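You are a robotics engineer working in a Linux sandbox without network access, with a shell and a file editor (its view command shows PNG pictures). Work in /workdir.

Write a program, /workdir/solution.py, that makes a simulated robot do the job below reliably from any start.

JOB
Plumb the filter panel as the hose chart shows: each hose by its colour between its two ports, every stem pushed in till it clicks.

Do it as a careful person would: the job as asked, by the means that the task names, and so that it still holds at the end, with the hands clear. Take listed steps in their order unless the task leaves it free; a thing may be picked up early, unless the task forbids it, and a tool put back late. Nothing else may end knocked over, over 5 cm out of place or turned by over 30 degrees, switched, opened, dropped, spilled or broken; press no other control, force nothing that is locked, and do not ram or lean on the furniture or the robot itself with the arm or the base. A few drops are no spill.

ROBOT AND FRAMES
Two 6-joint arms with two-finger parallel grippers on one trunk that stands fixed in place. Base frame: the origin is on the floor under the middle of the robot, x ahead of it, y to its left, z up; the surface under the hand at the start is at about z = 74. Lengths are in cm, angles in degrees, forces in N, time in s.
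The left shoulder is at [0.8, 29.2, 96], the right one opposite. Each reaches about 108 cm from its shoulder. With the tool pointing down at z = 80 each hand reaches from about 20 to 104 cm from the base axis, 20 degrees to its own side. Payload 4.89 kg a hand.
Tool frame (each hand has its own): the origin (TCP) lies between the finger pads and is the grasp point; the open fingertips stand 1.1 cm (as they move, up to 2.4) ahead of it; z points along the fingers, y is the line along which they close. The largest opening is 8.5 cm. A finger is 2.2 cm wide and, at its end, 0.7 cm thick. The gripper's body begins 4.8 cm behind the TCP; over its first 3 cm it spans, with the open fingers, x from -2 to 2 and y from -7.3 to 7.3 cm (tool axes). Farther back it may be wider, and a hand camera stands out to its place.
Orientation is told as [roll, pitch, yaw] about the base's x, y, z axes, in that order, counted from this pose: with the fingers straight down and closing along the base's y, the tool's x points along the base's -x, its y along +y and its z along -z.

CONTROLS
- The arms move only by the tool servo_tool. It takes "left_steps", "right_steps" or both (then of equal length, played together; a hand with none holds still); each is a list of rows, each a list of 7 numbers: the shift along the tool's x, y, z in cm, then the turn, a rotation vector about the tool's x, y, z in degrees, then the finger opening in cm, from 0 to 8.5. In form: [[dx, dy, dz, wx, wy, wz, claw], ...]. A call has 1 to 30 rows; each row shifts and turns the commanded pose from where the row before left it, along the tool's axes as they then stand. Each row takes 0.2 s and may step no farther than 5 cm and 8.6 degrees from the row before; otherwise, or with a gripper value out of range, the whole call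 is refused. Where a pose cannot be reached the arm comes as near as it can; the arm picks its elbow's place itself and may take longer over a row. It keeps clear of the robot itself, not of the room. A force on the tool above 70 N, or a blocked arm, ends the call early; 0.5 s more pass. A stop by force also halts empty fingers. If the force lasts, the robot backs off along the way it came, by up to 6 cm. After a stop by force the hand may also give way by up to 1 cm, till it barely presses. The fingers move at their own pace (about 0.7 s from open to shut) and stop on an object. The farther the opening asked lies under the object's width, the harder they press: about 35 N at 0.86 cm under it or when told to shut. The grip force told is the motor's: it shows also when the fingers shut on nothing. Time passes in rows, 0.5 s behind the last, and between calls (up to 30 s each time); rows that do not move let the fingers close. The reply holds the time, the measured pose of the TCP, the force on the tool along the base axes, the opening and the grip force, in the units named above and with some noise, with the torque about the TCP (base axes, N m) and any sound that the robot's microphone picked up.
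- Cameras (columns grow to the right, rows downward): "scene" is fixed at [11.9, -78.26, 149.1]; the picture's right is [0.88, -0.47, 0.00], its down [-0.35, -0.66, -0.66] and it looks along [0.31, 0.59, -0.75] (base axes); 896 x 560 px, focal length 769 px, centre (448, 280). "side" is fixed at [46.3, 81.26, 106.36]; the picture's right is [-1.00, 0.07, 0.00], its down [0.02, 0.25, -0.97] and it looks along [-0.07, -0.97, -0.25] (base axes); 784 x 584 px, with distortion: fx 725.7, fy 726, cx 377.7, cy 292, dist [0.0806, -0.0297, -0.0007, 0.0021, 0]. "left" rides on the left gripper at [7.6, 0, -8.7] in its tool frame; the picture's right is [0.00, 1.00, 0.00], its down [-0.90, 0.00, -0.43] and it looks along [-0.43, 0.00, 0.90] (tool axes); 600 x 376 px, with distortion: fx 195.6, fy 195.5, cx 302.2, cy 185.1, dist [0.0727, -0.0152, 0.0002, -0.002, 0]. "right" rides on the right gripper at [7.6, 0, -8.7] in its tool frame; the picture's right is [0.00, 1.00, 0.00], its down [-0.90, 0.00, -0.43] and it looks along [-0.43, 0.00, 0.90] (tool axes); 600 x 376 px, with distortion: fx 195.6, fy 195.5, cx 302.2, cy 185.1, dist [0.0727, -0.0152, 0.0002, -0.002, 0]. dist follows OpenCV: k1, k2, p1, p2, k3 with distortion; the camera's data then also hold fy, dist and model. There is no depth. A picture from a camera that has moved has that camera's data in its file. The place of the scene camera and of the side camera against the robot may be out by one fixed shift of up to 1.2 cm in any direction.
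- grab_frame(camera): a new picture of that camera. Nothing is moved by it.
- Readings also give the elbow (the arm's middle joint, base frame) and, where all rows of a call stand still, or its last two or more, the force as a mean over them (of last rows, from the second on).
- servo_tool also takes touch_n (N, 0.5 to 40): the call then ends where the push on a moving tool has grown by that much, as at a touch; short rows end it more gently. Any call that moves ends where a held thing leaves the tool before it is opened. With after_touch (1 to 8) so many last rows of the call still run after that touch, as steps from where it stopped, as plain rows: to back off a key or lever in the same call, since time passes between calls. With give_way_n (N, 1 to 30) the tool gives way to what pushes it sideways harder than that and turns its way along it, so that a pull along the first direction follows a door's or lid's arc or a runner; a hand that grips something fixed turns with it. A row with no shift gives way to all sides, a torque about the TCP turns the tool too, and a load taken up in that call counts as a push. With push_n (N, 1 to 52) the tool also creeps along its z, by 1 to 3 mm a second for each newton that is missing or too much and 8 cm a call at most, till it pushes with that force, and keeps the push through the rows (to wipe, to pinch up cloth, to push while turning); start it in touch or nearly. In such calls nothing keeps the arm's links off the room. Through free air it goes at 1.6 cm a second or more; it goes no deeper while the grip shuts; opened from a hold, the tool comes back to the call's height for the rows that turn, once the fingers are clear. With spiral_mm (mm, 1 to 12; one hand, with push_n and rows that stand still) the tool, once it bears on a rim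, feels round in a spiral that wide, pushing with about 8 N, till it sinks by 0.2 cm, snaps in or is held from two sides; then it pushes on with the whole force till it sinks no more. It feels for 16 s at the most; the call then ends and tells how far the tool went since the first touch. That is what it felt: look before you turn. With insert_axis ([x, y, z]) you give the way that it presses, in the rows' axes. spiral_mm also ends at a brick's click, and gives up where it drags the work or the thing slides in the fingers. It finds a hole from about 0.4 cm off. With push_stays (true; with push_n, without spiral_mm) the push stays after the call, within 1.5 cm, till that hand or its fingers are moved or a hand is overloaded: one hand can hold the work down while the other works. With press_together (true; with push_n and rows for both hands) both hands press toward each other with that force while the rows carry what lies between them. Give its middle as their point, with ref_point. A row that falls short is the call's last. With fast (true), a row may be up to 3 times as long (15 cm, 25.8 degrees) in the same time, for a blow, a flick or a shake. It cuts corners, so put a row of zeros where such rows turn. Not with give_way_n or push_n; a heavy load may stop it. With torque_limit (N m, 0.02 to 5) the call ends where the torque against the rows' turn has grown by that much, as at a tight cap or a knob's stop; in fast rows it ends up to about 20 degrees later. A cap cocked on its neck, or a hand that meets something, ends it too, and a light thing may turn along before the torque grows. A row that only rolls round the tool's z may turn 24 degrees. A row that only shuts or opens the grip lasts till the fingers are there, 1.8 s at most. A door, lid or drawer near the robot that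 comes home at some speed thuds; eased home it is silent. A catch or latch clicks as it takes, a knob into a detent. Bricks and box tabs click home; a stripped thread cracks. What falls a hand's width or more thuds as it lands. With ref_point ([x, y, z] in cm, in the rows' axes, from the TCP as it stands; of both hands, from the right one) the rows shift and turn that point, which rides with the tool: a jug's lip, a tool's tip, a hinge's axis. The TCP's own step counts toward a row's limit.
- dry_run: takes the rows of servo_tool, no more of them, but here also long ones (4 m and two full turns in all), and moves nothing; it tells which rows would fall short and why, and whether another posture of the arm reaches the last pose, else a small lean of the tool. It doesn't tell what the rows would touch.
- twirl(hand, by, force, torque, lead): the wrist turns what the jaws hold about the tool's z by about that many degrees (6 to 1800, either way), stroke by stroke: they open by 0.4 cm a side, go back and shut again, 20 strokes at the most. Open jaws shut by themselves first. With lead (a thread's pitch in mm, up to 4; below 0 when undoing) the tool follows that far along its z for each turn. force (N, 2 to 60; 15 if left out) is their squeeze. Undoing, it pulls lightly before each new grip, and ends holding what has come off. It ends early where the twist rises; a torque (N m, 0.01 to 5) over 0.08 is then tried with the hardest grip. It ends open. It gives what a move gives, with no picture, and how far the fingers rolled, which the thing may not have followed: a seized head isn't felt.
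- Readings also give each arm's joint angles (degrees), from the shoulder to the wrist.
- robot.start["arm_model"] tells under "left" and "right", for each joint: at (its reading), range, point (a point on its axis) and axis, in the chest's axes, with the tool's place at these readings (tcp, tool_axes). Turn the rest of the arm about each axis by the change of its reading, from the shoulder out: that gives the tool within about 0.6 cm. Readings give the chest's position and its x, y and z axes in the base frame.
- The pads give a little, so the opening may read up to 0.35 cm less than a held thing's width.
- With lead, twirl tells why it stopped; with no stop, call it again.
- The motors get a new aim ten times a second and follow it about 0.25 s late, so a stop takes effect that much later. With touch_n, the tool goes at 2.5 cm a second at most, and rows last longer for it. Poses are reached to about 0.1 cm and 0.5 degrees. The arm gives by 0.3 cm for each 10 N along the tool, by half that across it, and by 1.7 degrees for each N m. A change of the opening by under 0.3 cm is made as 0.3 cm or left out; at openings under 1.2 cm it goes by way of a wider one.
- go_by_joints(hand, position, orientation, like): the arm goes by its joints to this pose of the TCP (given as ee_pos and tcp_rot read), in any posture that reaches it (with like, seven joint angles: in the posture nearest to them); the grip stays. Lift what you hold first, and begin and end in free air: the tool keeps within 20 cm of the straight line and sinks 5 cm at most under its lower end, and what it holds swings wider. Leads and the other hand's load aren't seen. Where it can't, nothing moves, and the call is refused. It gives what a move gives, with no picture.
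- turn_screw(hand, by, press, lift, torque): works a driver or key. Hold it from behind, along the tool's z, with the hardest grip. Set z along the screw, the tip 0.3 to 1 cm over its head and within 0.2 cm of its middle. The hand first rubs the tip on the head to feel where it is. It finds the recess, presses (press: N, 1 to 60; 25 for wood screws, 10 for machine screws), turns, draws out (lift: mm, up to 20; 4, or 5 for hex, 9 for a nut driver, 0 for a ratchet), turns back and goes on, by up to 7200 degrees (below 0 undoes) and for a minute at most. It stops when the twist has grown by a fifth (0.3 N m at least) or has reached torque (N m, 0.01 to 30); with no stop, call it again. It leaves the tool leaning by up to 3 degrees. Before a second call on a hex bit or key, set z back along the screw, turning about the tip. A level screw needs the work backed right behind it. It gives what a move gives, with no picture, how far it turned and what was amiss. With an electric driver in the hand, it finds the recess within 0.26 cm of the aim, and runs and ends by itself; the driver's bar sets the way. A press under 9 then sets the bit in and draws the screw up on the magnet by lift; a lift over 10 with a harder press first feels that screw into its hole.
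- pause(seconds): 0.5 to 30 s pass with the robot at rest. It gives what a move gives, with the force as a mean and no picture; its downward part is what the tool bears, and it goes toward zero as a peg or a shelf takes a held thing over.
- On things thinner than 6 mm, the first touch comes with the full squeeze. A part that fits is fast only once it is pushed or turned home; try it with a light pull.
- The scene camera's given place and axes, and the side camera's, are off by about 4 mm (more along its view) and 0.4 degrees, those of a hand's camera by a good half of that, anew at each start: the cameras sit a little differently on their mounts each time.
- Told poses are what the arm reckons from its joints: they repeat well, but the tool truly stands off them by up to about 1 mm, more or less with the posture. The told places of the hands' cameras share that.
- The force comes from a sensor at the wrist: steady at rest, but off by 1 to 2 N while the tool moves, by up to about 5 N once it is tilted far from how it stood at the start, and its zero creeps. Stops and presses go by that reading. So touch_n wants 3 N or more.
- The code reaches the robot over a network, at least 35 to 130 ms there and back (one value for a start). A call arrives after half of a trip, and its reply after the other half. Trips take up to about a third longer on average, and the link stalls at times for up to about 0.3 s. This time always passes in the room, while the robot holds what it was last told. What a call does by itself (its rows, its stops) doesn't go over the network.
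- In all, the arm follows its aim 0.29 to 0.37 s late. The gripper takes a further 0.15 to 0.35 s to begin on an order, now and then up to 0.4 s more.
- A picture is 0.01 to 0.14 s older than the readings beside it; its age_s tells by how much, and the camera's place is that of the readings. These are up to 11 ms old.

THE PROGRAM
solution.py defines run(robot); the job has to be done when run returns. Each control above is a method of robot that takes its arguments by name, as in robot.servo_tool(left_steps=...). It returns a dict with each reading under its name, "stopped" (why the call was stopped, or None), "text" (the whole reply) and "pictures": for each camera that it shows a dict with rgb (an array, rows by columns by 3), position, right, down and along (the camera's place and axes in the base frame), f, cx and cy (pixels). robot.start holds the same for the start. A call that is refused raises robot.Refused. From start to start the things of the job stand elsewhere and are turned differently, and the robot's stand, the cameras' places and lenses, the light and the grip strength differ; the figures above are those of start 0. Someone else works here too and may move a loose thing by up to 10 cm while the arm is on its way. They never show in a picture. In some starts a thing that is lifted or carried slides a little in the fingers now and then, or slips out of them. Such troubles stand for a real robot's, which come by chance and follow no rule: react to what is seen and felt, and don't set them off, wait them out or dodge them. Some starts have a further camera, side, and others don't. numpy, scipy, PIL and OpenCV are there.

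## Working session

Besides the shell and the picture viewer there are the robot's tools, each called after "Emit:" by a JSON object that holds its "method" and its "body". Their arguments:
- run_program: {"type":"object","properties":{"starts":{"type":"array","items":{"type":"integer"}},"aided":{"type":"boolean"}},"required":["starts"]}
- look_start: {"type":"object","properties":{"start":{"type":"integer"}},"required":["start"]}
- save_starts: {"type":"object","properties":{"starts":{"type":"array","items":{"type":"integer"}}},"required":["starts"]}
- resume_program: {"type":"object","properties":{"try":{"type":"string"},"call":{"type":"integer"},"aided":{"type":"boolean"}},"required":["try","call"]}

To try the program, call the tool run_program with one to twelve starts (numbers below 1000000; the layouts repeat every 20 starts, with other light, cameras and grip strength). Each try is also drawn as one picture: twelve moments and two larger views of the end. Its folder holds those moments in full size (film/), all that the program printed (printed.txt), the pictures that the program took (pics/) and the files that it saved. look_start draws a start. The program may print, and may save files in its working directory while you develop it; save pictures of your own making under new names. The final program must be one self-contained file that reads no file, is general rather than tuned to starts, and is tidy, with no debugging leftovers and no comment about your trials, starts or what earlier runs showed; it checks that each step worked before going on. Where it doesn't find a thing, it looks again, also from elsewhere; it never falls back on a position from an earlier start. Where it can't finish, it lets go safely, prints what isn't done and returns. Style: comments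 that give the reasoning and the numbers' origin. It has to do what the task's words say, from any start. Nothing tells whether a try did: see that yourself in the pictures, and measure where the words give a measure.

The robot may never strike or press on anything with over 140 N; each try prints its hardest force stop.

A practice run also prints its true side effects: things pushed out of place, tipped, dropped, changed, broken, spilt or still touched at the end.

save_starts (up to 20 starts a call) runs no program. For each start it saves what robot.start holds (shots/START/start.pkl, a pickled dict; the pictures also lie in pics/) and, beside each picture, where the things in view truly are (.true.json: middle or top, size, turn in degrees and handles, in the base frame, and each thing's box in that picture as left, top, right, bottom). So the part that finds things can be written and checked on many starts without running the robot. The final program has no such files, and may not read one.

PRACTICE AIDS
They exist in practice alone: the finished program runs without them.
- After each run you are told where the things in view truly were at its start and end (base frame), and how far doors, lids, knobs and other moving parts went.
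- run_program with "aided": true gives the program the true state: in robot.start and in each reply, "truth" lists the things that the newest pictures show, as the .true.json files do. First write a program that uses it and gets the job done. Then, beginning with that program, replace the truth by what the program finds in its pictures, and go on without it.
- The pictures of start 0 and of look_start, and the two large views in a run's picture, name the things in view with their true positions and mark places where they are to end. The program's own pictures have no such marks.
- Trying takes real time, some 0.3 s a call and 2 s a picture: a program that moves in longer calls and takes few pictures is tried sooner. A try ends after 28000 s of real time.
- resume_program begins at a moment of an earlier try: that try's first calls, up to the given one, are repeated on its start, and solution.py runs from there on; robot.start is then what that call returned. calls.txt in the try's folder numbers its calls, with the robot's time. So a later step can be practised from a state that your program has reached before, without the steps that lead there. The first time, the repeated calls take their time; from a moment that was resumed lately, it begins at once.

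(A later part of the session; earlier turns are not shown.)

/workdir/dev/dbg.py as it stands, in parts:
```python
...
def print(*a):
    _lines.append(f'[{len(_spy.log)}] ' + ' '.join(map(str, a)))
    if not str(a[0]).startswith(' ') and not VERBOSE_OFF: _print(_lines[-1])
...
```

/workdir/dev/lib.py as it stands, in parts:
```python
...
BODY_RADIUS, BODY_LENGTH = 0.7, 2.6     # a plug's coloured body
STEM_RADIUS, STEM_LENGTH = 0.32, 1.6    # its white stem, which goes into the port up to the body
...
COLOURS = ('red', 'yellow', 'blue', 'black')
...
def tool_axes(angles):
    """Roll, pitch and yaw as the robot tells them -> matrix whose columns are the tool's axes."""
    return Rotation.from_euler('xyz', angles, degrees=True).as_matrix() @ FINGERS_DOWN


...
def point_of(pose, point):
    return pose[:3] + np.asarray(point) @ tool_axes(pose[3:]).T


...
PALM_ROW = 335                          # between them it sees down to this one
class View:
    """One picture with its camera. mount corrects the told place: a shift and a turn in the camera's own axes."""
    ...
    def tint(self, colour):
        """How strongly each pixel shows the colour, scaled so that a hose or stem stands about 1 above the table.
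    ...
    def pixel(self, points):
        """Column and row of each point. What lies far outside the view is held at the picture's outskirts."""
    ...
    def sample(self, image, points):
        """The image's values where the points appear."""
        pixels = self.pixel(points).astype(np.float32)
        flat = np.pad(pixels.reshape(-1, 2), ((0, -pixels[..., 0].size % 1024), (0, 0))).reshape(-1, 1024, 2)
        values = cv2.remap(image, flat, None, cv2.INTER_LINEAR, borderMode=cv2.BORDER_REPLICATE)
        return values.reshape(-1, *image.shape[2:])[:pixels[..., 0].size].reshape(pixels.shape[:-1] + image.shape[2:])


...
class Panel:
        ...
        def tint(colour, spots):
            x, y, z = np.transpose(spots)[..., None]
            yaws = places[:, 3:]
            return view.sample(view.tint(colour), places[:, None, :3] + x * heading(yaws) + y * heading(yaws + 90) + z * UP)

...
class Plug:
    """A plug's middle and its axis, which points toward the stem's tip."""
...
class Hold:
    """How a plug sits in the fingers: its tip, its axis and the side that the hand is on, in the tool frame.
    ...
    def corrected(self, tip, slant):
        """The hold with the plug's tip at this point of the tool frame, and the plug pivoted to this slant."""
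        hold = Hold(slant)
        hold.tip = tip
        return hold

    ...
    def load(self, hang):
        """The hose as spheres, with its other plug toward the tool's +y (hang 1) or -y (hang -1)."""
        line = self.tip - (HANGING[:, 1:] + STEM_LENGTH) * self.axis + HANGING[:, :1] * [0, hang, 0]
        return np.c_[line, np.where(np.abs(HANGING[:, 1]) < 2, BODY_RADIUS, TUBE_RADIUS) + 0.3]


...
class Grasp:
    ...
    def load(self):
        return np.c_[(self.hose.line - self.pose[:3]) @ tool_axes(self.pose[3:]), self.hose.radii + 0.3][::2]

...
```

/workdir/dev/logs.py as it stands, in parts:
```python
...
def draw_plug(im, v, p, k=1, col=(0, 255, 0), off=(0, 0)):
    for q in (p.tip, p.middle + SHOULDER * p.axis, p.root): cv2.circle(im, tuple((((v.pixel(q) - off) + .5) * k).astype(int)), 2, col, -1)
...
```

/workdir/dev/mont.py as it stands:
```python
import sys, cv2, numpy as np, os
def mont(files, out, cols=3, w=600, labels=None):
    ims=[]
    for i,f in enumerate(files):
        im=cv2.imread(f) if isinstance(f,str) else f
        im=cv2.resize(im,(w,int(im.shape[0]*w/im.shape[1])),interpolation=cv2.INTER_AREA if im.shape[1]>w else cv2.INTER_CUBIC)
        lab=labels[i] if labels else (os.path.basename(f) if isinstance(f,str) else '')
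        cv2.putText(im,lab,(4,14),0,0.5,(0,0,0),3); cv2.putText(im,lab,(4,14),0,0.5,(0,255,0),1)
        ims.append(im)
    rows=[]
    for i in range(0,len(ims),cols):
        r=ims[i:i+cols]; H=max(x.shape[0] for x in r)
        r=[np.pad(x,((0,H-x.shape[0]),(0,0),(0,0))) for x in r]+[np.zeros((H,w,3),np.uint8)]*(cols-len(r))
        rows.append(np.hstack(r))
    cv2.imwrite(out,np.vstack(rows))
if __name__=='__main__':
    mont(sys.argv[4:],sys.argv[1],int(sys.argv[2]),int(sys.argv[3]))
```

```bash
cd /workdir && sed -n 1,130p src/i_plans.py; cat src/c_arm.py; cat dev/t66.py; cat dev/dbg.py
```

```text
# ----------------------------------------------------------------------------------------------------------- planning
OPEN = 3.0                              # leaves 0.8 cm on each side of a plug, and passes the other plug 4 cm away
NARROW = 2.0                            # leaves 0.7 cm on each side of a tube
PAD_WIDTH = 2.2
LAYING_ROOM = (-9, 23.5), (21, 51)      # the table beside the panel, in the panel frame with y outward
PAD_CORNER = np.array([-1.1, 0., 2.4])  # the corner of the closed finger pads that is farthest from the camera
# A hose with one plug upright, measured in pictures: (outward, upward) from that plug's shoulder to the other's tip.
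HANGING = np.array([(0, 1.3), (0, 2.6), (0.1, 4), (0.2, 5.4), (0.4, 6.8), (0.6, 8.2), (0.9, 9.6), (1.2, 11), (1.6, 12.3),
                    (2.3, 13.5), (3.4, 14.2), (4.7, 14), (5.7, 13.1), (6.2, 11.8), (6.3, 10.4), (6, 9), (5.6, 7.6),
                    (5.2, 6.2), (4.7, 4.8), (4.2, 3.4), (3.7, 2), (3.3, 0.7), (3.1, -0.3), (2.9, -1.35), (2.7, -2.4),
                    (2.5, -3.4)])
OWN_LEG = 10                            # so many of these points lie above the upright plug
# Where to feel for a bore: along and across the hand's heading, likeliest first. Its chamfer takes a tip from 0.13 cm
# off. The aim is less sure along the heading, which is the camera's line of sight.
TAPS = sorted([(0.19 * (i + j % 2 / 2), 0.165 * j) for i in range(-3, 4) for j in range(-2, 3)],
              key=lambda tap: np.hypot(tap[0] / 1.8, tap[1]))[:23]


class Hold:
    """How a plug sits in the fingers: its tip, its axis and the side that the hand is on, in the tool frame.

    The fingers lie at a slant to the plug, so that the tube passes the gripper's body. The pads reach depth past the
    plug's axis; 0.55 cm just clears the table. They leave so much of its length free, which clears the port."""

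    def __init__(self, slant=33., depth=0.55, free=2.):
        self.slant, self.depth, self.free = slant, depth, free
        sine, cosine = np.sin(np.radians(slant)), np.cos(np.radians(slant))
        self.axis, self.side = np.array([sine, 0., cosine]), np.array([cosine, 0., -sine])
        self.tip = PAD_CORNER + (free + PAD_WIDTH * sine) * self.axis + depth * self.side

    def corrected(self, tip, slant):
        """The hold with the plug's tip at this point of the tool frame, and the plug pivoted to this slant."""
        hold = Hold(slant)
        hold.tip = tip
        return hold

    def pose(self, tip, axis, side):
        """The hand's pose with the plug's tip and axis as given and the hand toward that side of it."""
        across = unit(np.cross(axis, side))
        in_tool = [self.axis, self.side, np.cross(self.axis, self.side)]
        return pose_with(self.tip, tip, tool_angles(np.c_[axis, np.cross(across, axis), across] @ in_tool))

    def upright(self, tip, yaw):
        """The pose with the plug pointing down. The hand then leans toward the azimuth yaw + 180."""
        return self.pose(tip, -UP, -heading(yaw))

    def load(self, hang):
        """The hose as spheres, with its other plug toward the tool's +y (hang 1) or -y (hang -1)."""
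        line = self.tip - (HANGING[:, 1:] + STEM_LENGTH) * self.axis + HANGING[:, :1] * [0, hang, 0]
        return np.c_[line, np.where(np.abs(HANGING[:, 1]) < 2, BODY_RADIUS, TUBE_RADIUS) + 0.3]


# For a hanging plug: no table is in the pads' way, but its tube bulges toward the wrist, which needs 3 degrees more.
DEEP_HOLD = Hold(36., depth=1.1, free=2.2)
PUSHING_HOLD = Hold(depth=1.65, free=PLUG_LENGTH + 0.1)     # round the tube, with the pads' corners on the plug's back


def hanging_line(anchor, out):
    return anchor + HANGING[:, :1] * out + HANGING[:, 1:] * UP


def hanging_plug(colour, line):
    root, _, middle, _, tip = line[-5:]
    return Plug(colour, middle, tip - root)


class Link:
    """One line of the chart, and the ports of it that have their plug."""

    def __init__(self, colour, *ports):
        self.colour, self.ports, self.seated = colour, ports, []
        self.rows = [PORTS[port][1] for port in ports]
        self.out = heading(0.)          # the side to which the hose's free end is meant to hang
        self.seen = None                # the line of the hose in the panel frame, if that end hangs otherwise
        self.failures = self.shifts = 0
        self.attempts = []              # the hand's poses for the grasps that were begun
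        self.random = np.random.default_rng(0)

    def __str__(self):
        return f'{self.colour} hose {self.ports[0]} - {self.ports[1]}'

    def other(self, port):
        return self.ports[self.ports[0] == port]

    def line(self, panel):
        """Points along the hose as it stands on the panel."""
        mouths = [panel.port(port) for port in self.seated]
        if len(mouths) == 2:
            return arch(*mouths)
        return hanging_line(mouths[0], self.out) if self.seen is None else panel.to_base(self.seen)

    def whim(self, poses):
        """Costs that keep a failed grasp from being repeated: one for each earlier attempt within about 1 cm and
        10 degrees of a pose, and a random one that grows with the failures."""
        scale = np.repeat([1, 10], 3)
        repeats = sum(np.linalg.norm(wrapped(poses - pose) / scale, axis=-1) < 1.2 for pose in self.attempts)
        return 15 * repeats + 8 * self.failures * self.random.random(poses.shape[:-1])


class Grasp:
    """A way to take a loose hose: by a plug, or by a piece of its tube that is treated as one. The hand comes from
    above, or with a lean to one side."""

    def __init__(self, hose, plug, hold, lean=0.):
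        self.hose, self.plug, self.hold, self.lean = hose, plug, hold, lean
        self.radius = BODY_RADIUS if plug in hose.plugs else TUBE_RADIUS
        self.pose = hold.pose(plug.tip, plug.axis, Rotation.from_rotvec(lean * plug.axis, degrees=True).apply(UP))

    def cost(self, room, arm, hoses):
        """Cost and finger opening; the cost is infinite if something is in the way."""
        points, radii = np.vstack([hose.line for hose in hoses]), np.concatenate([hose.radii for hose in hoses])
        own = np.concatenate([np.full(len(hose.line), hose is self.hose) for hose in hoses])
        others = ~own | (segment_distance(points, self.plug.tip, self.plug.root - 3 * self.plug.axis) > 0.8)
        for opening in 2 * self.radius + np.array([1.6, 0.8]):
            spheres = np.vstack([gripper_spheres(width) for width in np.linspace(2 * self.radius, opening, 3)])
            centres = point_of(self.pose, spheres[:, :3])
            gaps = np.linalg.norm(centres[:, None] - points[others], axis=-1) - spheres[:, 3:] - radii[others]
            if (gap := gaps.min(initial=1)) > 0.15:
                crowding = room.crowding(arm, [shifted(self.pose, rise * UP) for rise in (0, 5, 9)], opening=opening).sum()
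                far_side = arm.side * room.panel.to_panel(self.plug.middle)[1] < 0
                return crowding + 10 * (2.6 + 2 * self.radius - opening - gap) + 5 * far_side, opening
        return np.inf, OPEN

    def load(self):
        return np.c_[(self.hose.line - self.pose[:3]) @ tool_axes(self.pose[3:]), self.hose.radii + 0.3][::2]

    def upending(self, room, arm):
        """The poses, as far as there is room, that stand the hose on its open end, so that what hangs on it slides off."""


# -------------------------------------------------------------------------------------------------------------- arms
GIVE = np.array([0.025, 0.025, 0.042])  # cm per N along the tool's axes, measured while pushing a plug


class Arm:
    """One arm with its gripper and camera. A pose is x, y, z, roll, pitch, yaw of the tool."""

    def __init__(self, robot, name):
        self.robot, self.name = robot, name
        self.side = 1 if name == 'left' else -1
        self.rest = np.array([42, 58 * self.side, 112, 0, 0, 0.])   # out of the other arm's way and out of its pictures
        self.mount = np.zeros(6)
        self.reading = robot.start
        self.opening = min(8.5, float(self.read('grip_width')))
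        self.sounds = ''
        model, chest = robot.start['arm_model'][name], np.array(robot.start['chest axes'], float)
        used = [i for i, axis in enumerate(model['axis']) if np.any(axis)]
        self.joint_axes = unit(np.array(model['axis'])[used] @ chest)
        self.joint_points = np.array(model['point'])[used] @ chest + robot.start['chest position']
        self.model_joints = np.array(model['at'])[used]
        self.model_pose = self.pose
        # The joints stop about 5 degrees inside their ranges. The hand would meet the shoulder if the upper arm leant
        # back further, and the arm keeps its posture only if elbow and wrist stay clear of their straight positions.
        self.limits = np.array(model['range'], float)[used] + [7, -7]
        self.limits[1:3, 0], self.limits[4] = (-40, 20), (16, 164)
        tcp, _, points, _ = self.forward(self.inverse(self.rest)[0])
        base, shoulder, elbow, wrist = points[0, :4]
        self.resting_links = [(shoulder, elbow + shoulder - base), (elbow, wrist), (wrist, tcp[0])]

    def read(self, what):
        return np.array(self.reading[f'{self.name}_{what}'], float)

    @property
    def pose(self):
        return np.r_[self.read('ee_pos'), self.read('tcp_rot')]

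    def distance(self, pose):
        return np.linalg.norm(self.pose[:3] - pose[:3])

    # ---- kinematics
    def forward(self, joints):
        """For each row of joint angles: TCP, tool axes, and a point on each joint's axis with that axis."""
        turn, shift = np.tile(np.eye(3), (len(joints), 1, 1)), np.zeros((len(joints), 3))
        points, axes = [], []
        for point, axis, angle in zip(self.joint_points, self.joint_axes, np.radians(joints - self.model_joints).T):
            points.append(turn @ point + shift)
            axes.append(turn @ axis)
            step = Rotation.from_rotvec(axes[-1] * angle[:, None]).as_matrix()
            turn, shift = step @ turn, np.einsum('nij,nj->ni', step, shift - points[-1]) + points[-1]
        return (turn @ self.model_pose[:3] + shift, turn @ tool_axes(self.model_pose[3:]),
                np.stack(points, 1), np.stack(axes, 1))

    def inverse(self, poses):
        """Joint angles for each pose in the arm's usual posture, and whether they were found (damped Newton)."""
        poses = np.atleast_2d(poses)
        goal_axes = tool_axes(poses[:, 3:])
        joints = np.tile(self.model_joints, (len(poses), 1))
        base = self.joint_points[0]
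        swing = wrapped(azimuth(poses[:, :3] - 24 * goal_axes[:, :, 2] - base) - azimuth(self.model_pose[:3] - base))
        joints[:, 0] -= self.side * swing
        joints[:, 5] += self.side * (poses[:, 5] - self.model_pose[5] - swing)
        for _ in range(14):
            tcp, axes, points, lines = self.forward(joints)
            error = np.c_[poses[:, :3] - tcp, 30 * Rotation.from_matrix(goal_axes @ axes.transpose(0, 2, 1)).as_rotvec()]
            if np.abs(error).max() < 0.02:
                break
            jacobian = np.concatenate([np.cross(lines, tcp[:, None] - points), 30 * lines], 2)
            step = np.linalg.solve(jacobian @ jacobian.transpose(0, 2, 1) + np.eye(6), jacobian @ error[..., None])
            joints += np.degrees(step[..., 0] / np.maximum(1, np.abs(step).max(1) / 0.4))
        joints[:, 5] = wrapped(joints[:, 5])
        return joints, np.abs(error).max(1) < 0.1

    # ---- motion
    def servo(self, rows, **options):
        try:
            self.reading = self.robot.servo_tool(**self.steps(rows), **options)
        except self.robot.Refused as refusal:
            raise Trouble(f'the robot refused a move: {refusal}')
        self.sounds += f" {self.reading.get('heard') or ''}"
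        return self.reading['stopped']

    def steps(self, rows):
        return {f'{self.name}_steps': [[float(value) for value in row] + [float(self.opening)] for row in rows]}

    def rows(self, path):
        """The rows that lead from the present pose through a path of poses."""
        poses = np.vstack([self.pose, path])
        axes = tool_axes(poses[:, 3:])
        shifts = np.einsum('nji,nj->ni', axes[:-1], np.diff(poses[:, :3], axis=0))
        return np.c_[shifts, Rotation.from_matrix(axes[:-1].transpose(0, 2, 1) @ axes[1:]).as_rotvec(degrees=True)]

    def gets_through(self, path):
        """Whether the robot's own check, which knows its body, passes a path."""
        rows = self.rows(path[np.unique(np.linspace(0, len(path) - 1, 30).round().astype(int))])
        try:
            return 'fall short' not in self.robot.dry_run(**self.steps(rows))['text']
        except self.robot.Refused:
            return False

    def follow(self, path, **options):
        """Play a path of poses, one for each row. Returns why the robot stopped early, or None."""
        for first in range(0, len(path), 30):
            rows = self.rows(path[first:first + 30])
            rows[:, :3] /= np.maximum(1, np.linalg.norm(rows[:, :3], axis=1, keepdims=True) / 4.95)     # a row's limits
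            rows[:, 3:] /= np.maximum(1, np.linalg.norm(rows[:, 3:], axis=1, keepdims=True) / 8.55)
            if stopped := self.servo(rows, **options):
                return stopped
        return None

    def move(self, *poses, pivot=np.zeros(3), step=2., **options):
        """Go through the poses, with the pivot (a point of the tool frame) on straight lines."""
        path = []
        for a, b in zip([self.pose, *poses], poses):
            turn = wrapped(b[3:] - a[3:])
            swept = np.linalg.norm(turn) + 0.5 * abs(turn[0])
            start, end = point_of(a, pivot), point_of(b, pivot)
            length = np.linalg.norm(end - start) + np.radians(swept) * np.linalg.norm(pivot)
            count = int(np.ceil(max(length / step, swept / 7.5, 1)))
            angles = np.linspace(a[3:], a[3:] + turn, count + 1)[1:]
            path.append(np.c_[np.linspace(start, end, count + 1)[1:] - tool_axes(angles) @ pivot, angles])
        return self.follow(np.vstack(path), **options)

    def lean(self, force):
        """Shift the aim by as much as the arm gives under this force (base axes) on the tool. Returns that shift."""
        axes = tool_axes(self.pose[3:])
        self.servo([np.r_[-GIVE * (force @ axes), 0, 0, 0]])
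        return axes @ (-GIVE * (force @ axes))

    def grip(self, opening):
        """Set the fingers and return the width that they come to."""
        self.opening = opening
        self.servo([np.zeros(6)])
        return float(self.read('grip_width'))

    def look(self, last_row=FINGER_ROW):
        return View(self.robot.grab_frame(camera=self.name)['pictures'][self.name], self.mount, last_row)
"""collect seats: picture before, rim slide, tip found by feel"""
from logs import *
import re
def nums(s): return [float(x) for x in re.findall(r'-?\d+\.?\d*(?:e-?\d+)?',s)]
def collect(name):
    r=Run(name); lines=[(int(l[1:l.index(']')]),l[l.index(']')+1:].strip()) for l in open(r.dir+'/lines.txt') if l.startswith('[')]
    out=[]; colour=None
    for e in r.pics:
        if not e['chain'].endswith('seat/look'): continue
        n=e['n']; arm=e['args']['camera']
        prev=[x for x in r.log[:n] if x['call']=='servo_tool' and arm+'_steps' in x['args']][-1]
        colour=[l for k,l in lines if k<=n and l.startswith('##')][-1].split()[1]
        after=[(k,l) for k,l in lines if k>n]; after=after[:[l.startswith('##') for k,l in after].index(True)] if any(l.startswith('##') for k,l in after) else after
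        rims=[(k,l) for k,l in after if l.startswith('rim')]; feels=[(k,l) for k,l in after if l.startswith('feel')]
        if not rims: continue
        slide,slant=nums(rims[0][1].split(']')[0])
        second='second_end' in e['chain']
        hold=Hold(slant,1.1,2.2) if second else Hold(slant)
        d=dict(run=name,n=n,file=e['file'],pic=e['pic'],mount=r.mounts[arm],pose=r.pose(prev,arm),colour=colour,second=second,slant=slant,slide=slide,nrim=len(rims),
               taps=sum(l.startswith('tap') for k,l in after),snap=any('snap' in l for k,l in after),pushes=sum(l.startswith('push') for k,l in after),leans=sum(l.startswith('lean') for k,l in after))
        if feels:
            k,l=feels[0]; off=np.array(nums(l.split(']')[0])); A=tool_axes(r.pose(r.log[k-1],arm)[3:])
            shift=-off*[1,1,0]@A; d.update(side=shift@hold.side,across=shift[1],depth=-off[2])
        A=tool_axes(d['pose'][3:]); mid=point_of(d['pose'],hold.tip-2.1*hold.axis)
        T=[t for t in e.get('truth',[]) if 'plug' in t['name'] and np.linalg.norm(t['centre']-mid)<1.6]
        if T: q=(T[0]['centre']-mid)@A; d.update(t_side=q@hold.side,t_slide=q@hold.axis,t_across=q[1],t_tilt=T[0]['tilt'])
        out.append(d)
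    return out
if __name__=='__main__':
    S=[]
    for d in sorted(glob.glob('/workdir/runs/04[89]_*')+glob.glob('/workdir/runs/05*')):
        if os.path.exists(d+'/log.pkl'): S+=collect(os.path.basename(d))
    pickle.dump(S,open('seats.pkl','wb')); print(len(S))
    for sec in (False,True):
        X=[d for d in S if d['second']==sec and 'side' in d and not d['run'].startswith('051')]
        for k in ('side','across','depth','slide','taps','leans'): print(sec,k,np.percentile([d[k] for d in X],[0,2,16,50,84,98,100]))
        X=[d for d in X if 't_side' in d]; print(' true side',np.percentile([d['t_side'] for d in X],[0,2,16,50,84,98,100]),'tilt',np.percentile([d['t_tilt'] for d in X],[0,50,84,98,100]))
    for d in S:
        if not d['snap'] or d['nrim']>1 or d['pushes']>1 or d['taps']>6: print(d['run'],d['n'],d['colour'],d['second'],{k:round(float(d[k]),2) for k in ('slide','nrim','taps','snap','pushes','side','across','depth','t_side','t_slide','t_tilt') if k in d})


import pickle, time, sys, traceback
_run = run
class Spy:
    """Logs every call; keeps the truth away from the program."""
    def __init__(s, robot):
        s.r, s.log, s.Refused = robot, [], robot.Refused
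        s.start = {k: v for k, v in robot.start.items() if k != 'truth'}
    def __getattr__(s, name):
        def call(**k):
            rep = getattr(s.r, name)(**k)
            f = sys._getframe(1); chain = []
            while f and f.f_code.co_name != 'run':
                if not f.f_code.co_name.startswith('<') and f.f_code.co_name not in ('servo', 'follow', 'move', '_go2', 'lean'): chain.append(f.f_code.co_name)
                f = f.f_back
            e = {a: b for a, b in rep.items() if a not in ('pictures', 'text')}
            e.update(call=name, args=k, chain='/'.join(chain[::-1][1:]), n=len(s.log) + 1, real=time.time())
            if name == 'grab_frame': e['pic'] = {a: b for a, b in rep['pictures'][k['camera']].items() if a != 'rgb'}
            s.log.append(e)
            return {a: b for a, b in rep.items() if a != 'truth'}
        return call
_made = []
_init = Plumber.__init__
def _init2(self, robot): _init(self, robot); _made.append(self)
Plumber.__init__ = _init2
_fails = []
_go = Plumber.go
def _go2(self, arm, pose, load=NO_LOAD):
    t = time.time(); ok = _go(self, arm, pose, load)
    if not ok: _fails.append(dict(n=len(_spy.log), arm=arm.name, start=arm.pose, goal=pose, load=load, opening=arm.opening, standing=list(self.room.standing.values())))
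    return ok
Plumber.go = _go2
_check = Plumber.check_hold
def check_hold(self, arm, radius=BODY_RADIUS):
    if sys._getframe(1).f_code.co_name != 'seat': arm.look()
    _check(self, arm, radius)
Plumber.check_hold = check_hold
np.set_printoptions(suppress=True, linewidth=200)
_print = print
_lines = []
def print(*a):
    _lines.append(f'[{len(_spy.log)}] ' + ' '.join(map(str, a)))
    if not str(a[0]).startswith(' ') and not VERBOSE_OFF: _print(_lines[-1])
VERBOSE_OFF = True
def run(robot):
    global _spy
    _spy = spy = Spy(robot); t = time.time()
    try: _run(spy)
    except Exception as e:
        _lines.append(traceback.format_exc()); _print('CRASH', len(spy.log), repr(e)[:200])
    finally:
        p = _made[0]
        pickle.dump(dict(log=spy.log, start={k: v for k, v in robot.start.items() if k != 'pictures'}, mounts={a.name: a.mount for a in p.arms},
                         panel=p.panel and p.panel.place, chart=p.room.chart, fails=_fails), open('log.pkl', 'wb'))
        open('lines.txt', 'w').write('\n'.join(_lines) + '\n'); _print('real', round(time.time() - t))
```

```bash
cd /workdir/dev && cat logs.py sv.py && python3 -c "
import pickle,numpy as np
S=pickle.load(open('seats.pkl','rb'))
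print(len(S), S[0].keys())
from collections import Counter
print(Counter((d['run'][:3],d['second'],'t_side' in d) for d in S))
for i,d in enumerate(S):
    if 'side' in d and (abs(d['side'])>0.3 or not d['snap']): print(i,d['run'],d['n'],d['colour'],d['second'],{k:round(float(d[k]),2) for k in ('slide','nrim','taps','snap','pushes','side','across','depth','t_side','t_slide','t_tilt') if k in d})
"
```

```text
from lib import *
import pickle, json, glob, time, os
from mont import mont
np.set_printoptions(linewidth=200, suppress=True, precision=2)
class Run:
    def __init__(s, name):
        s.dir = f'/workdir/runs/{name}'; s.__dict__.update(pickle.load(open(s.dir + '/log.pkl', 'rb')))
        s.P = Panel(s.panel); s.pics = [e for e in s.log if 'pic' in e]
        s.files = sorted((f for f in glob.glob(s.dir + '/pics/*.png') if not os.path.basename(f).startswith('000_')), key=lambda f: int(os.path.basename(f).split('_')[0]))
        for e, f in zip(s.pics, s.files): e['file'] = f
    def view(s, e):
        if isinstance(e, int): e = s.log[e - 1]
        return View(dict(e['pic'], rgb=np.ascontiguousarray(cv2.imread(e['file'])[..., ::-1])), s.mounts.get(e['args']['camera'], np.zeros(6)))
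    def pose(s, e, arm): return np.r_[e[arm + '_ee_pos'], e[arm + '_tcp_rot']]
def draw_plug(im, v, p, k=1, col=(0, 255, 0), off=(0, 0)):
    for q in (p.tip, p.middle + SHOULDER * p.axis, p.root): cv2.circle(im, tuple((((v.pixel(q) - off) + .5) * k).astype(int)), 2, col, -1)
def show(name, a=0, b=None, skip=('look_round',)):
    r = Run(name)
    for e in r.log[a - 1 if a else 0:b]:
        if any(k in e['chain'] for k in skip) or e['call'] in ('dry_run','pause'): continue
        if 'pic' in e: print(e['n'], e['chain'][-30:], os.path.basename(e['file']), [(t['centre'], t['tilt']) for t in e.get('truth', []) if 'plug' in t['name'] and t['centre'][2] > 75.5][:6]); continue
        h = [k for k in e['args'] if k.endswith('_steps')][0][:-6]
        o = {k: v for k, v in e['args'].items() if k in ('push_n', 'spiral_mm', 'touch_n')}
        print(e['n'], e['chain'][-30:], h[0], len(e['args'][h + '_steps']), o or '', f"t={e['t']:.1f}", r.pose(e, h), 'F', np.round(e[h + '_ft_force']), 'w', e[h + '_grip_width'], e.get('heard') or '', (e['stopped'] or '')[28:110])
if __name__ == '__main__':
    import sys; show(sys.argv[1], *map(int, sys.argv[2:]))
"""sv.py RUN:N ... : mosaic of the survey that ends at call N, with the traced hoses"""
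from logs import *
import sys
from t10 import draw
def survey_views(r,n):
    es=[e for e in r.pics if e['n']<=n and 'survey' in e['chain']]
    out=[es[-1]]
    for e in es[-2::-1]:
        if out[0]['n']-e['n']>4: break
        out.insert(0,e)
    return out
class Rob:
    def __init__(s,r): s.start=r.start
def room_of(r):
    arms=[Arm(Rob(r),'left'),Arm(Rob(r),'right')]
    return Room(arms,r.P,r.chart)
def survey(r,n):
    es=survey_views(r,n); V=[r.view(e) for e in es]; P=r.P; sd=1 if es[0]['args']['camera']=='left' else -1
    places = np.vstack([level_grid([0, 29*sd, z - PORT_HEIGHT], (36, 28), 0.3).reshape(-1, 3) for z in (0.7,1.6)])
    places = P.to_base(places[(np.abs(places[:, :2]) > [8.5, 15]).any(1)])
    above = room_of(r).distance(places)
    return es,V,search_hoses(V, places[(above > 0.4) & (above < 1.7)], P.table),sd
if __name__=='__main__':
  ims=[]
  for a in sys.argv[1:]:
    name,n=a.split(':'); r=Run(name); es,V,H,sd=survey(r,int(n)); P=r.P
    print(a,[(h.colour,round(float(h.score),2),[p.middle.round(1).tolist() for p in h.plugs]) for h in H])
    ims+=[draw(P,V,H,sd)]
    mont([e['file'] for e in es],'../v/b.png',3,600)
  mont(ims,'../v/a.png',min(5,len(ims)),380,sys.argv[1:])
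396 dict_keys(['run', 'n', 'file', 'pic', 'mount', 'pose', 'colour', 'second', 'slant', 'slide', 'nrim', 'taps', 'snap', 'pushes', 'leans', 'side', 'across', 'depth', 't_side', 't_slide', 't_across', 't_tilt'])
Counter({('053', False, True): 50, ('053', True, True): 50, ('048', False, True): 41, ('048', True, True): 41, ('051', True, True): 30, ('051', False, True): 29, ('050', True, True): 22, ('050', False, True): 20, ('053', False, False): 20, ('053', True, False): 20, ('048', False, False): 16, ('048', True, False): 16, ('051', True, False): 13, ('051', False, False): 12, ('050', False, False): 8, ('050', True, False): 8})
19 048_start41 318 yellow True {'slide': -0.25, 'nrim': 2.0, 'taps': 10.0, 'snap': 1.0, 'pushes': 1.0, 'side': 0.58, 'across': -0.06, 'depth': 0.5, 't_side': 0.24, 't_slide': -0.26, 't_tilt': 3.0}
43 048_start43 83 red True {'slide': -0.33, 'nrim': 1.0, 'taps': 19.0, 'snap': 0.0, 'pushes': 1.0, 'side': 0.79, 'across': -0.19, 'depth': 1.32, 't_side': -0.49, 't_slide': -0.16, 't_tilt': 2.0}
46 048_start43 237 yellow True {'slide': -0.12, 'nrim': 1.0, 'taps': 2.0, 'snap': 1.0, 'pushes': 1.0, 'side': -0.35, 'across': -0.03, 'depth': 1.03, 't_side': -0.16, 't_slide': -0.13, 't_tilt': 1.0}
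84 048_start45 549 black True {'slide': -0.43, 'nrim': 2.0, 'taps': 4.0, 'snap': 1.0, 'pushes': 1.0, 'side': 0.35, 'across': -0.01, 'depth': 0.5}
143 050_start55 94 red True {'slide': -0.12, 'nrim': 1.0, 'taps': 16.0, 'snap': 0.0, 'pushes': 0.0, 'side': 0.88, 'across': 0.18, 'depth': 1.37, 't_side': -0.49, 't_slide': -0.05, 't_tilt': 2.0}
207 051_start69 350 yellow True {'slide': 0.28, 'nrim': 1.0, 'taps': 9.0, 'snap': 1.0, 'pushes': 1.0, 'side': 0.42, 'across': -0.0, 'depth': 1.0, 't_side': 0.53, 't_slide': 0.26, 't_tilt': 4.0}
217 051_start71 159 yellow True {'slide': 0.37, 'nrim': 1.0, 'taps': 3.0, 'snap': 1.0, 'pushes': 1.0, 'side': 0.32, 'across': 0.02, 'depth': 1.11, 't_side': 0.44, 't_slide': 0.41, 't_tilt': 2.0}
244 051_start75 492 yellow False {'slide': -0.13, 'nrim': 1.0, 'taps': 1.0, 'snap': 1.0, 'pushes': 1.0, 'side': -0.33, 'across': 0.03, 'depth': 1.08, 't_side': -0.08, 't_slide': -0.16, 't_tilt': 3.0}
246 051_start75 714 yellow False {'slide': 0.04, 'nrim': 1.0, 'taps': 8.0, 'snap': 1.0, 'pushes': 1.0, 'side': -0.34, 'across': 0.03, 'depth': 0.94, 't_side': -0.01, 't_slide': 0.02, 't_tilt': 3.0}
319 053_start87 310 yellow True {'slide': -0.02, 'nrim': 1.0, 'taps': 3.0, 'snap': 0.0, 'pushes': 1.0, 'side': 0.48, 'across': 0.19, 'depth': 0.97, 't_side': -0.85, 't_slide': 0.04, 't_tilt': 5.0}
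325 053_start87 760 black True {'slide': -0.6, 'nrim': 2.0, 'taps': 10.0, 'snap': 1.0, 'pushes': 1.0, 'side': 0.46, 'across': -0.03, 'depth': 0.45}
```

```bash
cd /workdir/dev && cat > t67.py <<'EOF'
from logs import *
S=pickle.load(open('seats.pkl','rb'))
def view(d,last=PALM_ROW): return View(dict(d['pic'], rgb=np.ascontiguousarray(cv2.imread(d['file'])[..., ::-1])), d['mount'], last)
def hold_of(d): return Hold(d['slant'],1.1,2.2) if d['second'] else Hold(d['slant'])
def crop(d,plugs=(),k=4):
    v=view(d); h=hold_of(d); A=tool_axes(d['pose'][3:])
    p=Plug(d['colour'],point_of(d['pose'],h.tip+(d['slide']-2.1)*h.axis),A@h.axis)
    c=v.pixel(p.middle).astype(int); x0,y0=c[0]-45,c[1]-50
    im=cv2.resize(np.ascontiguousarray(v.rgb[y0:y0+110,x0:x0+90,::-1]),None,fx=k,fy=k,interpolation=cv2.INTER_CUBIC)
    draw_plug(im,v,p,k,(0,255,0),(x0,y0))
    for q in plugs: draw_plug(im,v,q,k,(255,0,255),(x0,y0))
    return im
if __name__=='__main__':
    import sys
    I=list(map(int,sys.argv[1:]))
    mont([crop(S[i]) for i in I],'../v/a.png',5,360,[f"{i} {S[i].get('t_side',9):.2f} {S[i].get('t_slide',9):.2f}" for i in I])
EOF
python3 t67.py 43 143 319 19 207 84 325 1 3 13
```

```text
(no output)
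```

View /workdir/v/a.png

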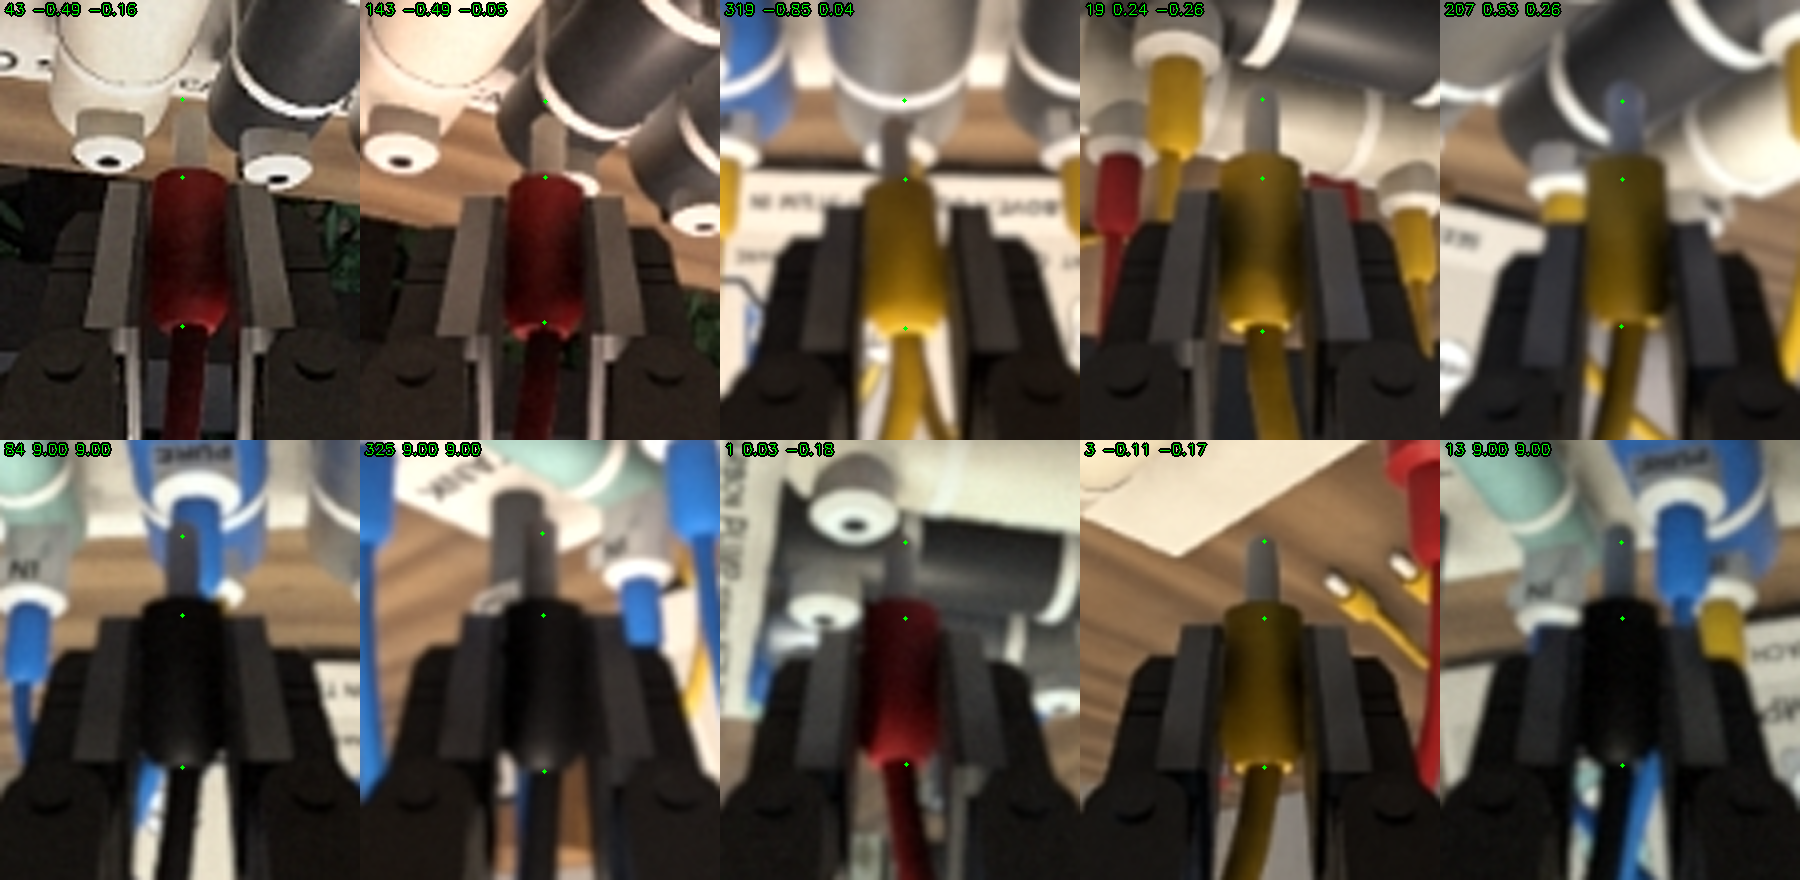

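```bash
cd /workdir/dev && cat > t68.py <<'EOF'
from t67 import *
def shoulder_offset(view, colour, pose, hold, gap=0.15, turns=(-40,-20,0,20,40), prior=0.0):
    offsets=np.arange(-1.1,0.9,0.03)
    a=np.radians(turns)[:,None]
    rim=hold.tip-STEM_LENGTH*hold.axis+BODY_RADIUS*(np.cos(a)*hold.side+np.sin(a)*[0,1,0])
    pts=rim+offsets[:,None,None]*hold.side
    inside,outside=(view.sample(view.tint(colour),point_of(pose,pts+s*gap*hold.axis)).mean(1) for s in (-1,1))
    step=inside-outside
    i=(step-prior*np.abs(offsets)).argmax()
    return offsets[i],step[i]
if __name__=='__main__':
  V=[view(d) for d in S]
  for gap,turns in ((0.1,(-40,-20,0,20,40)),(0.15,(-40,-20,0,20,40)),(0.15,(-15,0,15)),(0.2,(-40,-20,0,20,40))):
    R=[]
    for d,v in zip(S,V):
        h=hold_of(d); h=h.corrected(h.tip+d['slide']*h.axis,h.slant)
        o,s=shoulder_offset(v,d['colour'],d['pose'],h,gap,turns); d['o'],d['s']=o,s
    print(gap,turns)
    for c in COLOURS:
        X=[d for d in S if d['colour']==c and 'side' in d and d['snap'] and d['depth']>0.9]
        e=np.array([d['o']-d['side'] for d in X]); print(' ',c,len(X),'feel',np.percentile(e,[0,2,16,50,84,98,100]),'step',np.percentile([d['s'] for d in X],[0,2,50]),end=' ')
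        X=[d for d in S if d['colour']==c and 't_side' in d]
        if X: print('true',np.percentile([d['o']-d['t_side'] for d in X],[0,2,16,50,84,98,100]))
        else: print()
    print([(i,round(S[i]['o'],2),round(S[i]['s'],2)) for i in (43,143,319,19,207,217,84,325,46,244,246)])
EOF
python3 t68.py
```

```text
0.1 (-40, -20, 0, 20, 40)
  red 56 feel [-0.25 -0.22 -0.13 -0.05  0.03  0.22  0.72] step [0.5  0.5  0.72] true [-0.4  -0.36 -0.16 -0.03  0.06  0.24  0.7 ]
  yellow 165 feel [-0.29 -0.24 -0.13 -0.05  0.05  0.18  0.28] step [0.25 0.32 0.52] true [-0.55 -0.39 -0.18 -0.05  0.05  0.19  0.24]
  blue 111 feel [-0.38 -0.3  -0.19 -0.07  0.05  0.23  0.3 ] step [0.42 0.43 0.68] true [-1.13 -0.42 -0.25 -0.09  0.03  0.13  0.23]
  black 53 feel [-0.34 -0.21 -0.14 -0.03  0.07  0.22  0.26] step [0.9  0.93 1.26] 
[(43, np.float64(-0.38), np.float32(0.75)), (143, np.float64(-0.65), np.float32(0.74)), (319, np.float64(-0.77), np.float32(0.32)), (19, np.float64(0.19), np.float32(0.58)), (207, np.float64(0.19), np.float32(0.63)), (217, np.float64(0.28), np.float32(0.46)), (84, np.float64(0.01), np.float32(1.51)), (325, np.float64(-0.02), np.float32(1.22)), (46, np.float64(-0.29), np.float32(0.58)), (244, np.float64(-0.41), np.float32(0.58)), (246, np.float64(-0.23), np.float32(0.42))]
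0.15 (-40, -20, 0, 20, 40)
  red 56 feel [-0.25 -0.2  -0.12 -0.04  0.06  0.26  0.75] step [0.64 0.65 0.89] true [-0.37 -0.35 -0.15 -0.05  0.09  0.3   0.73]
  yellow 165 feel [-0.34 -0.26 -0.15 -0.05  0.04  0.14  0.31] step [0.34 0.4  0.64] true [-0.52 -0.39 -0.2  -0.08  0.04  0.14  0.24]
  blue 111 feel [-0.38 -0.34 -0.19 -0.07  0.05  0.27  0.28] step [0.49 0.57 0.84] true [-1.1  -0.42 -0.25 -0.11  0.06  0.12  0.29]
  black 53 feel [-0.37 -0.2  -0.13 -0.02  0.08  0.25  0.35] step [0.96 1.04 1.49] 
[(43, np.float64(-0.38), np.float32(0.9)), (143, np.float64(-0.59), np.float32(0.91)), (319, np.float64(-0.8), np.float32(0.42)), (19, np.float64(0.22), np.float32(0.7)), (207, np.float64(0.16), np.float32(0.78)), (217, np.float64(0.25), np.float32(0.56)), (84, np.float64(0.07), np.float32(1.74)), (325, np.float64(0.04), np.float32(1.48)), (46, np.float64(-0.35), np.float32(0.75)), (244, np.float64(-0.47), np.float32(0.75)), (246, np.float64(-0.2), np.float32(0.55))]
0.15 (-15, 0, 15)
  red 56 feel [-0.19 -0.17 -0.1  -0.01  0.07  0.37  0.84] step [0.69 0.69 0.91] true [-0.34 -0.3  -0.15  0.    0.11  0.35  0.82]
  yellow 165 feel [-0.34 -0.26 -0.13 -0.03  0.07  0.19  0.31] step [0.35 0.46 0.7 ] true [-0.52 -0.38 -0.2  -0.05  0.07  0.19  0.24]
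  blue 111 feel [-0.36 -0.26 -0.15 -0.02  0.09  0.28  0.36] step [0.69 0.72 0.86] true [-1.16 -0.41 -0.2  -0.05  0.07  0.21  0.29]
  black 53 feel [-0.37 -0.18 -0.09  0.03  0.16  0.35  0.37] step [0.88 1.04 1.25] 
[(43, np.float64(-0.29), np.float32(1.0)), (143, np.float64(-0.56), np.float32(0.93)), (319, np.float64(-0.65), np.float32(0.45)), (19, np.float64(0.22), np.float32(0.69)), (207, np.float64(0.13), np.float32(0.86)), (217, np.float64(0.25), np.float32(0.62)), (84, np.float64(0.07), np.float32(1.21)), (325, np.float64(0.07), np.float32(1.05)), (46, np.float64(-0.35), np.float32(0.81)), (244, np.float64(-0.35), np.float32(0.75)), (246, np.float64(-0.14), np.float32(0.6))]
0.2 (-40, -20, 0, 20, 40)
  red 56 feel [-0.25 -0.23 -0.15 -0.05  0.04  0.29  0.75] step [0.71 0.73 0.97] true [-0.4  -0.35 -0.21 -0.04  0.06  0.27  0.73]
  yellow 165 feel [-0.35 -0.3  -0.18 -0.08  0.04  0.15  0.28] step [0.38 0.43 0.7 ] true [-0.58 -0.45 -0.23 -0.08  0.04  0.16  0.2 ]
  blue 111 feel [-0.4  -0.34 -0.21 -0.08  0.04  0.21  0.33] step [0.52 0.63 0.91] true [-0.95 -0.45 -0.27 -0.11  0.03  0.1   0.26]
  black 53 feel [-0.31 -0.28 -0.16 -0.01  0.12  0.3   0.34] step [1.07 1.14 1.58] 
[(43, np.float64(-0.35), np.float32(0.97)), (143, np.float64(-0.62), np.float32(0.99)), (319, np.float64(-0.74), np.float32(0.47)), (19, np.float64(0.16), np.float32(0.76)), (207, np.float64(0.07), np.float32(0.83)), (217, np.float64(0.19), np.float32(0.6)), (84, np.float64(0.07), np.float32(1.84)), (325, np.float64(0.04), np.float32(1.56)), (46, np.float64(-0.29), np.float32(0.81)), (244, np.float64(-0.44), np.float32(0.87)), (246, np.float64(-0.23), np.float32(0.65))]
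```

```bash
cd /workdir/dev && cat > t69.py <<'EOF'
from t68 import *
V=[view(d) for d in S]
for d,v in zip(S,V):
    h=hold_of(d); h=h.corrected(h.tip+d['slide']*h.axis,h.slant)
    d['o'],d['s']=shoulder_offset(v,d['colour'],d['pose'],h,0.1); d['o']+=0.05
X=[d for d in S if 'side' in d and d['snap'] and d['depth']>0.9]
o=np.array([d['o'] for d in X]); s=np.array([d['side'] for d in X]); sec=np.array([d['second'] for d in X])
for name,f in dict(zero=0*o,full=o,half=o/2,cube2=o**3/(o*o+.2**2),cube3=o**3/(o*o+.3**2),cube4=o**3/(o*o+.4**2),thr=o*(abs(o)>.3)).items():
    e=s-f; print(name,e[~sec].std().round(3),e[sec].std().round(3),np.percentile(abs(e),[50,90,98,100]))
for i,d in enumerate(S):
    if abs(d['o'])>0.3 or ('side' in d and abs(d['o']-d['side'])>0.3): print(i,d['run'],d['n'],d['colour'],d['second'],{k:round(float(d[k]),2) for k in ('o','s','slide','nrim','taps','snap','side','depth','t_side','t_slide','t_tilt') if k in d})
EOF
python3 t69.py
```

```text
zero 0.085 0.126 [0.05 0.19 0.26 0.42]
full 0.122 0.111 [0.07 0.18 0.28 0.77]
half 0.084 0.094 [0.05 0.15 0.23 0.37]
cube2 0.094 0.098 [0.05 0.16 0.22 0.73]
cube3 0.09 0.103 [0.05 0.16 0.22 0.68]
cube4 0.089 0.107 [0.05 0.16 0.23 0.62]
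thr 0.098 0.126 [0.05 0.19 0.27 0.77]
19 048_start41 318 yellow True {'o': 0.24, 's': 0.58, 'slide': -0.25, 'nrim': 2.0, 'taps': 10.0, 'snap': 1.0, 'side': 0.58, 'depth': 0.5, 't_side': 0.24, 't_slide': -0.26, 't_tilt': 3.0}
42 048_start43 58 red False {'o': 0.81, 's': 0.76, 'slide': -0.19, 'nrim': 1.0, 'taps': 1.0, 'snap': 1.0, 'side': 0.04, 'depth': 1.09, 't_side': 0.06, 't_slide': -0.1, 't_tilt': 1.0}
43 048_start43 83 red True {'o': -0.33, 's': 0.75, 'slide': -0.33, 'nrim': 1.0, 'taps': 19.0, 'snap': 0.0, 'side': 0.79, 'depth': 1.32, 't_side': -0.49, 't_slide': -0.16, 't_tilt': 2.0}
93 048_start47 352 blue False {'o': -1.02, 's': 0.06, 'slide': -1.04, 'nrim': 1.0, 'taps': 0.0, 'snap': 0.0, 't_side': 0.06, 't_slide': -0.18, 't_tilt': 1.0}
139 050_start51 419 blue True {'o': 0.09, 's': 0.79, 'slide': -0.14, 'nrim': 1.0, 'taps': 1.0, 'snap': 1.0, 'side': -0.26, 'depth': 1.05}
143 050_start55 94 red True {'o': -0.6, 's': 0.74, 'slide': -0.12, 'nrim': 1.0, 'taps': 16.0, 'snap': 0.0, 'side': 0.88, 'depth': 1.37, 't_side': -0.49, 't_slide': -0.05, 't_tilt': 2.0}
165 050_start59 342 yellow True {'o': -0.33, 's': 0.5, 'slide': -0.13, 'nrim': 1.0, 'taps': 2.0, 'snap': 1.0, 'side': -0.26, 'depth': 1.11, 't_side': -0.08, 't_slide': -0.11, 't_tilt': 1.0}
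217 051_start71 159 yellow True {'o': 0.33, 's': 0.46, 'slide': 0.37, 'nrim': 1.0, 'taps': 3.0, 'snap': 1.0, 'side': 0.32, 'depth': 1.11, 't_side': 0.44, 't_slide': 0.41, 't_tilt': 2.0}
232 051_start73 159 yellow True {'o': 0.3, 's': 0.52, 'slide': -0.3, 'nrim': 1.0, 'taps': 1.0, 'snap': 1.0, 'side': 0.14, 'depth': 1.09, 't_side': 0.16, 't_slide': -0.1, 't_tilt': 1.0}
236 051_start73 479 blue True {'o': 0.45, 's': 0.61, 'slide': -0.31, 'nrim': 1.0, 'taps': 3.0, 'snap': 1.0, 'side': 0.18, 'depth': 1.11, 't_side': 0.17, 't_slide': -0.15, 't_tilt': 1.0}
241 051_start73 837 black True {'o': 0.33, 's': 1.06, 'slide': -0.31, 'nrim': 1.0, 'taps': 1.0, 'snap': 1.0, 'side': 0.02, 'depth': 1.12}
244 051_start75 492 yellow False {'o': -0.36, 's': 0.58, 'slide': -0.13, 'nrim': 1.0, 'taps': 1.0, 'snap': 1.0, 'side': -0.33, 'depth': 1.08, 't_side': -0.08, 't_slide': -0.16, 't_tilt': 3.0}
291 053_start84 376 yellow True {'o': -0.36, 's': 0.45, 'slide': 0.09, 'nrim': 1.0, 'taps': 2.0, 'snap': 1.0, 'side': -0.18, 'depth': 1.11, 't_side': -0.12, 't_slide': 0.16, 't_tilt': 2.0}
293 053_start84 478 blue True {'o': -0.33, 's': 0.43, 'slide': -0.03, 'nrim': 1.0, 'taps': 2.0, 'snap': 1.0, 'side': -0.2, 'depth': 1.12, 't_side': -0.01, 't_slide': -0.04, 't_tilt': 2.0}
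298 053_start86 55 red False {'o': -0.33, 's': 0.75, 'slide': -0.19, 'nrim': 1.0, 'taps': 2.0, 'snap': 1.0, 'side': -0.2, 'depth': 1.13, 't_side': -0.11, 't_slide': -0.17, 't_tilt': 1.0}
319 053_start87 310 yellow True {'o': -0.72, 's': 0.32, 'slide': -0.02, 'nrim': 1.0, 'taps': 3.0, 'snap': 0.0, 'side': 0.48, 'depth': 0.97, 't_side': -0.85, 't_slide': 0.04, 't_tilt': 5.0}
325 053_start87 760 black True {'o': 0.03, 's': 1.22, 'slide': -0.6, 'nrim': 2.0, 'taps': 10.0, 'snap': 1.0, 'side': 0.46, 'depth': 0.45}
372 053_start95 193 yellow False {'o': 0.09, 's': 0.54, 'slide': -0.08, 'nrim': 1.0, 'taps': 1.0, 'snap': 1.0, 'side': -0.24, 'depth': 1.06, 't_side': 0.06, 't_slide': -0.08, 't_tilt': 3.0}
375 053_start95 287 yellow True {'o': -0.33, 's': 0.36, 'slide': 0.01, 'nrim': 1.0, 'taps': 1.0, 'snap': 1.0, 'side': -0.09, 'depth': 1.08, 't_side': 0.17, 't_slide': -0.04, 't_tilt': 3.0}
378 053_start95 417 blue False {'o': -0.27, 's': 0.54, 'slide': 0.02, 'nrim': 1.0, 'taps': 1.0, 'snap': 1.0, 'side': 0.06, 'depth': 1.1, 't_side': 0.07, 't_slide': -0.06, 't_tilt': 2.0}
379 053_start95 442 blue True {'o': -0.36, 's': 0.53, 'slide': -0.04, 'nrim': 1.0, 'taps': 1.0, 'snap': 1.0, 'side': -0.05, 'depth': 1.07, 't_side': 0.01, 't_slide': -0.05, 't_tilt': 2.0}
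382 053_start96 58 red False {'o': 0.33, 's': 0.69, 'slide': 0.02, 'nrim': 1.0, 'taps': 3.0, 'snap': 1.0, 'side': 0.21, 'depth': 1.11, 't_side': 0.06, 't_slide': 0.05, 't_tilt': 2.0}
387 053_start96 226 yellow True {'o': 0.3, 's': 0.62, 'slide': -0.34, 'nrim': 1.0, 'taps': 3.0, 'snap': 1.0, 'side': 0.27, 'depth': 1.09, 't_side': 0.19, 't_slide': -0.3, 't_tilt': 1.0}
392 053_start96 438 blue False {'o': 0.09, 's': 0.63, 'slide': -0.06, 'nrim': 1.0, 'taps': 1.0, 'snap': 1.0, 'side': -0.23, 'depth': 1.08}
```

```bash
cd /workdir/dev && python3 t67.py 42 93 236 241 379 && grep -n "^\[35[0-9]\]\|^\[34[0-9]\]\|^\[36[0-9]\]" ../runs/048_start47/lines.txt
```

```text
124:[343]    pick [ 52.4  -11.44  74.72] [-0.03  1.    0.  ]
125:[352]    panel 1 0.34 [-1.11 -1.21 -0.    1.09]
126:[354]    rim [-1.04 33.  ] [ 1.  0. -0.]
127:[354] blue hose PURE - METER IN: the plug does not go into METER IN
128:[359]    lay [  3.  -35.   -4.7] [  0.  57. -89.]
129:[365]  ## blue hose PURE - METER IN False 578
130:[368]    found 0.71 [69.41 11.11 81.22 -0.76]
```

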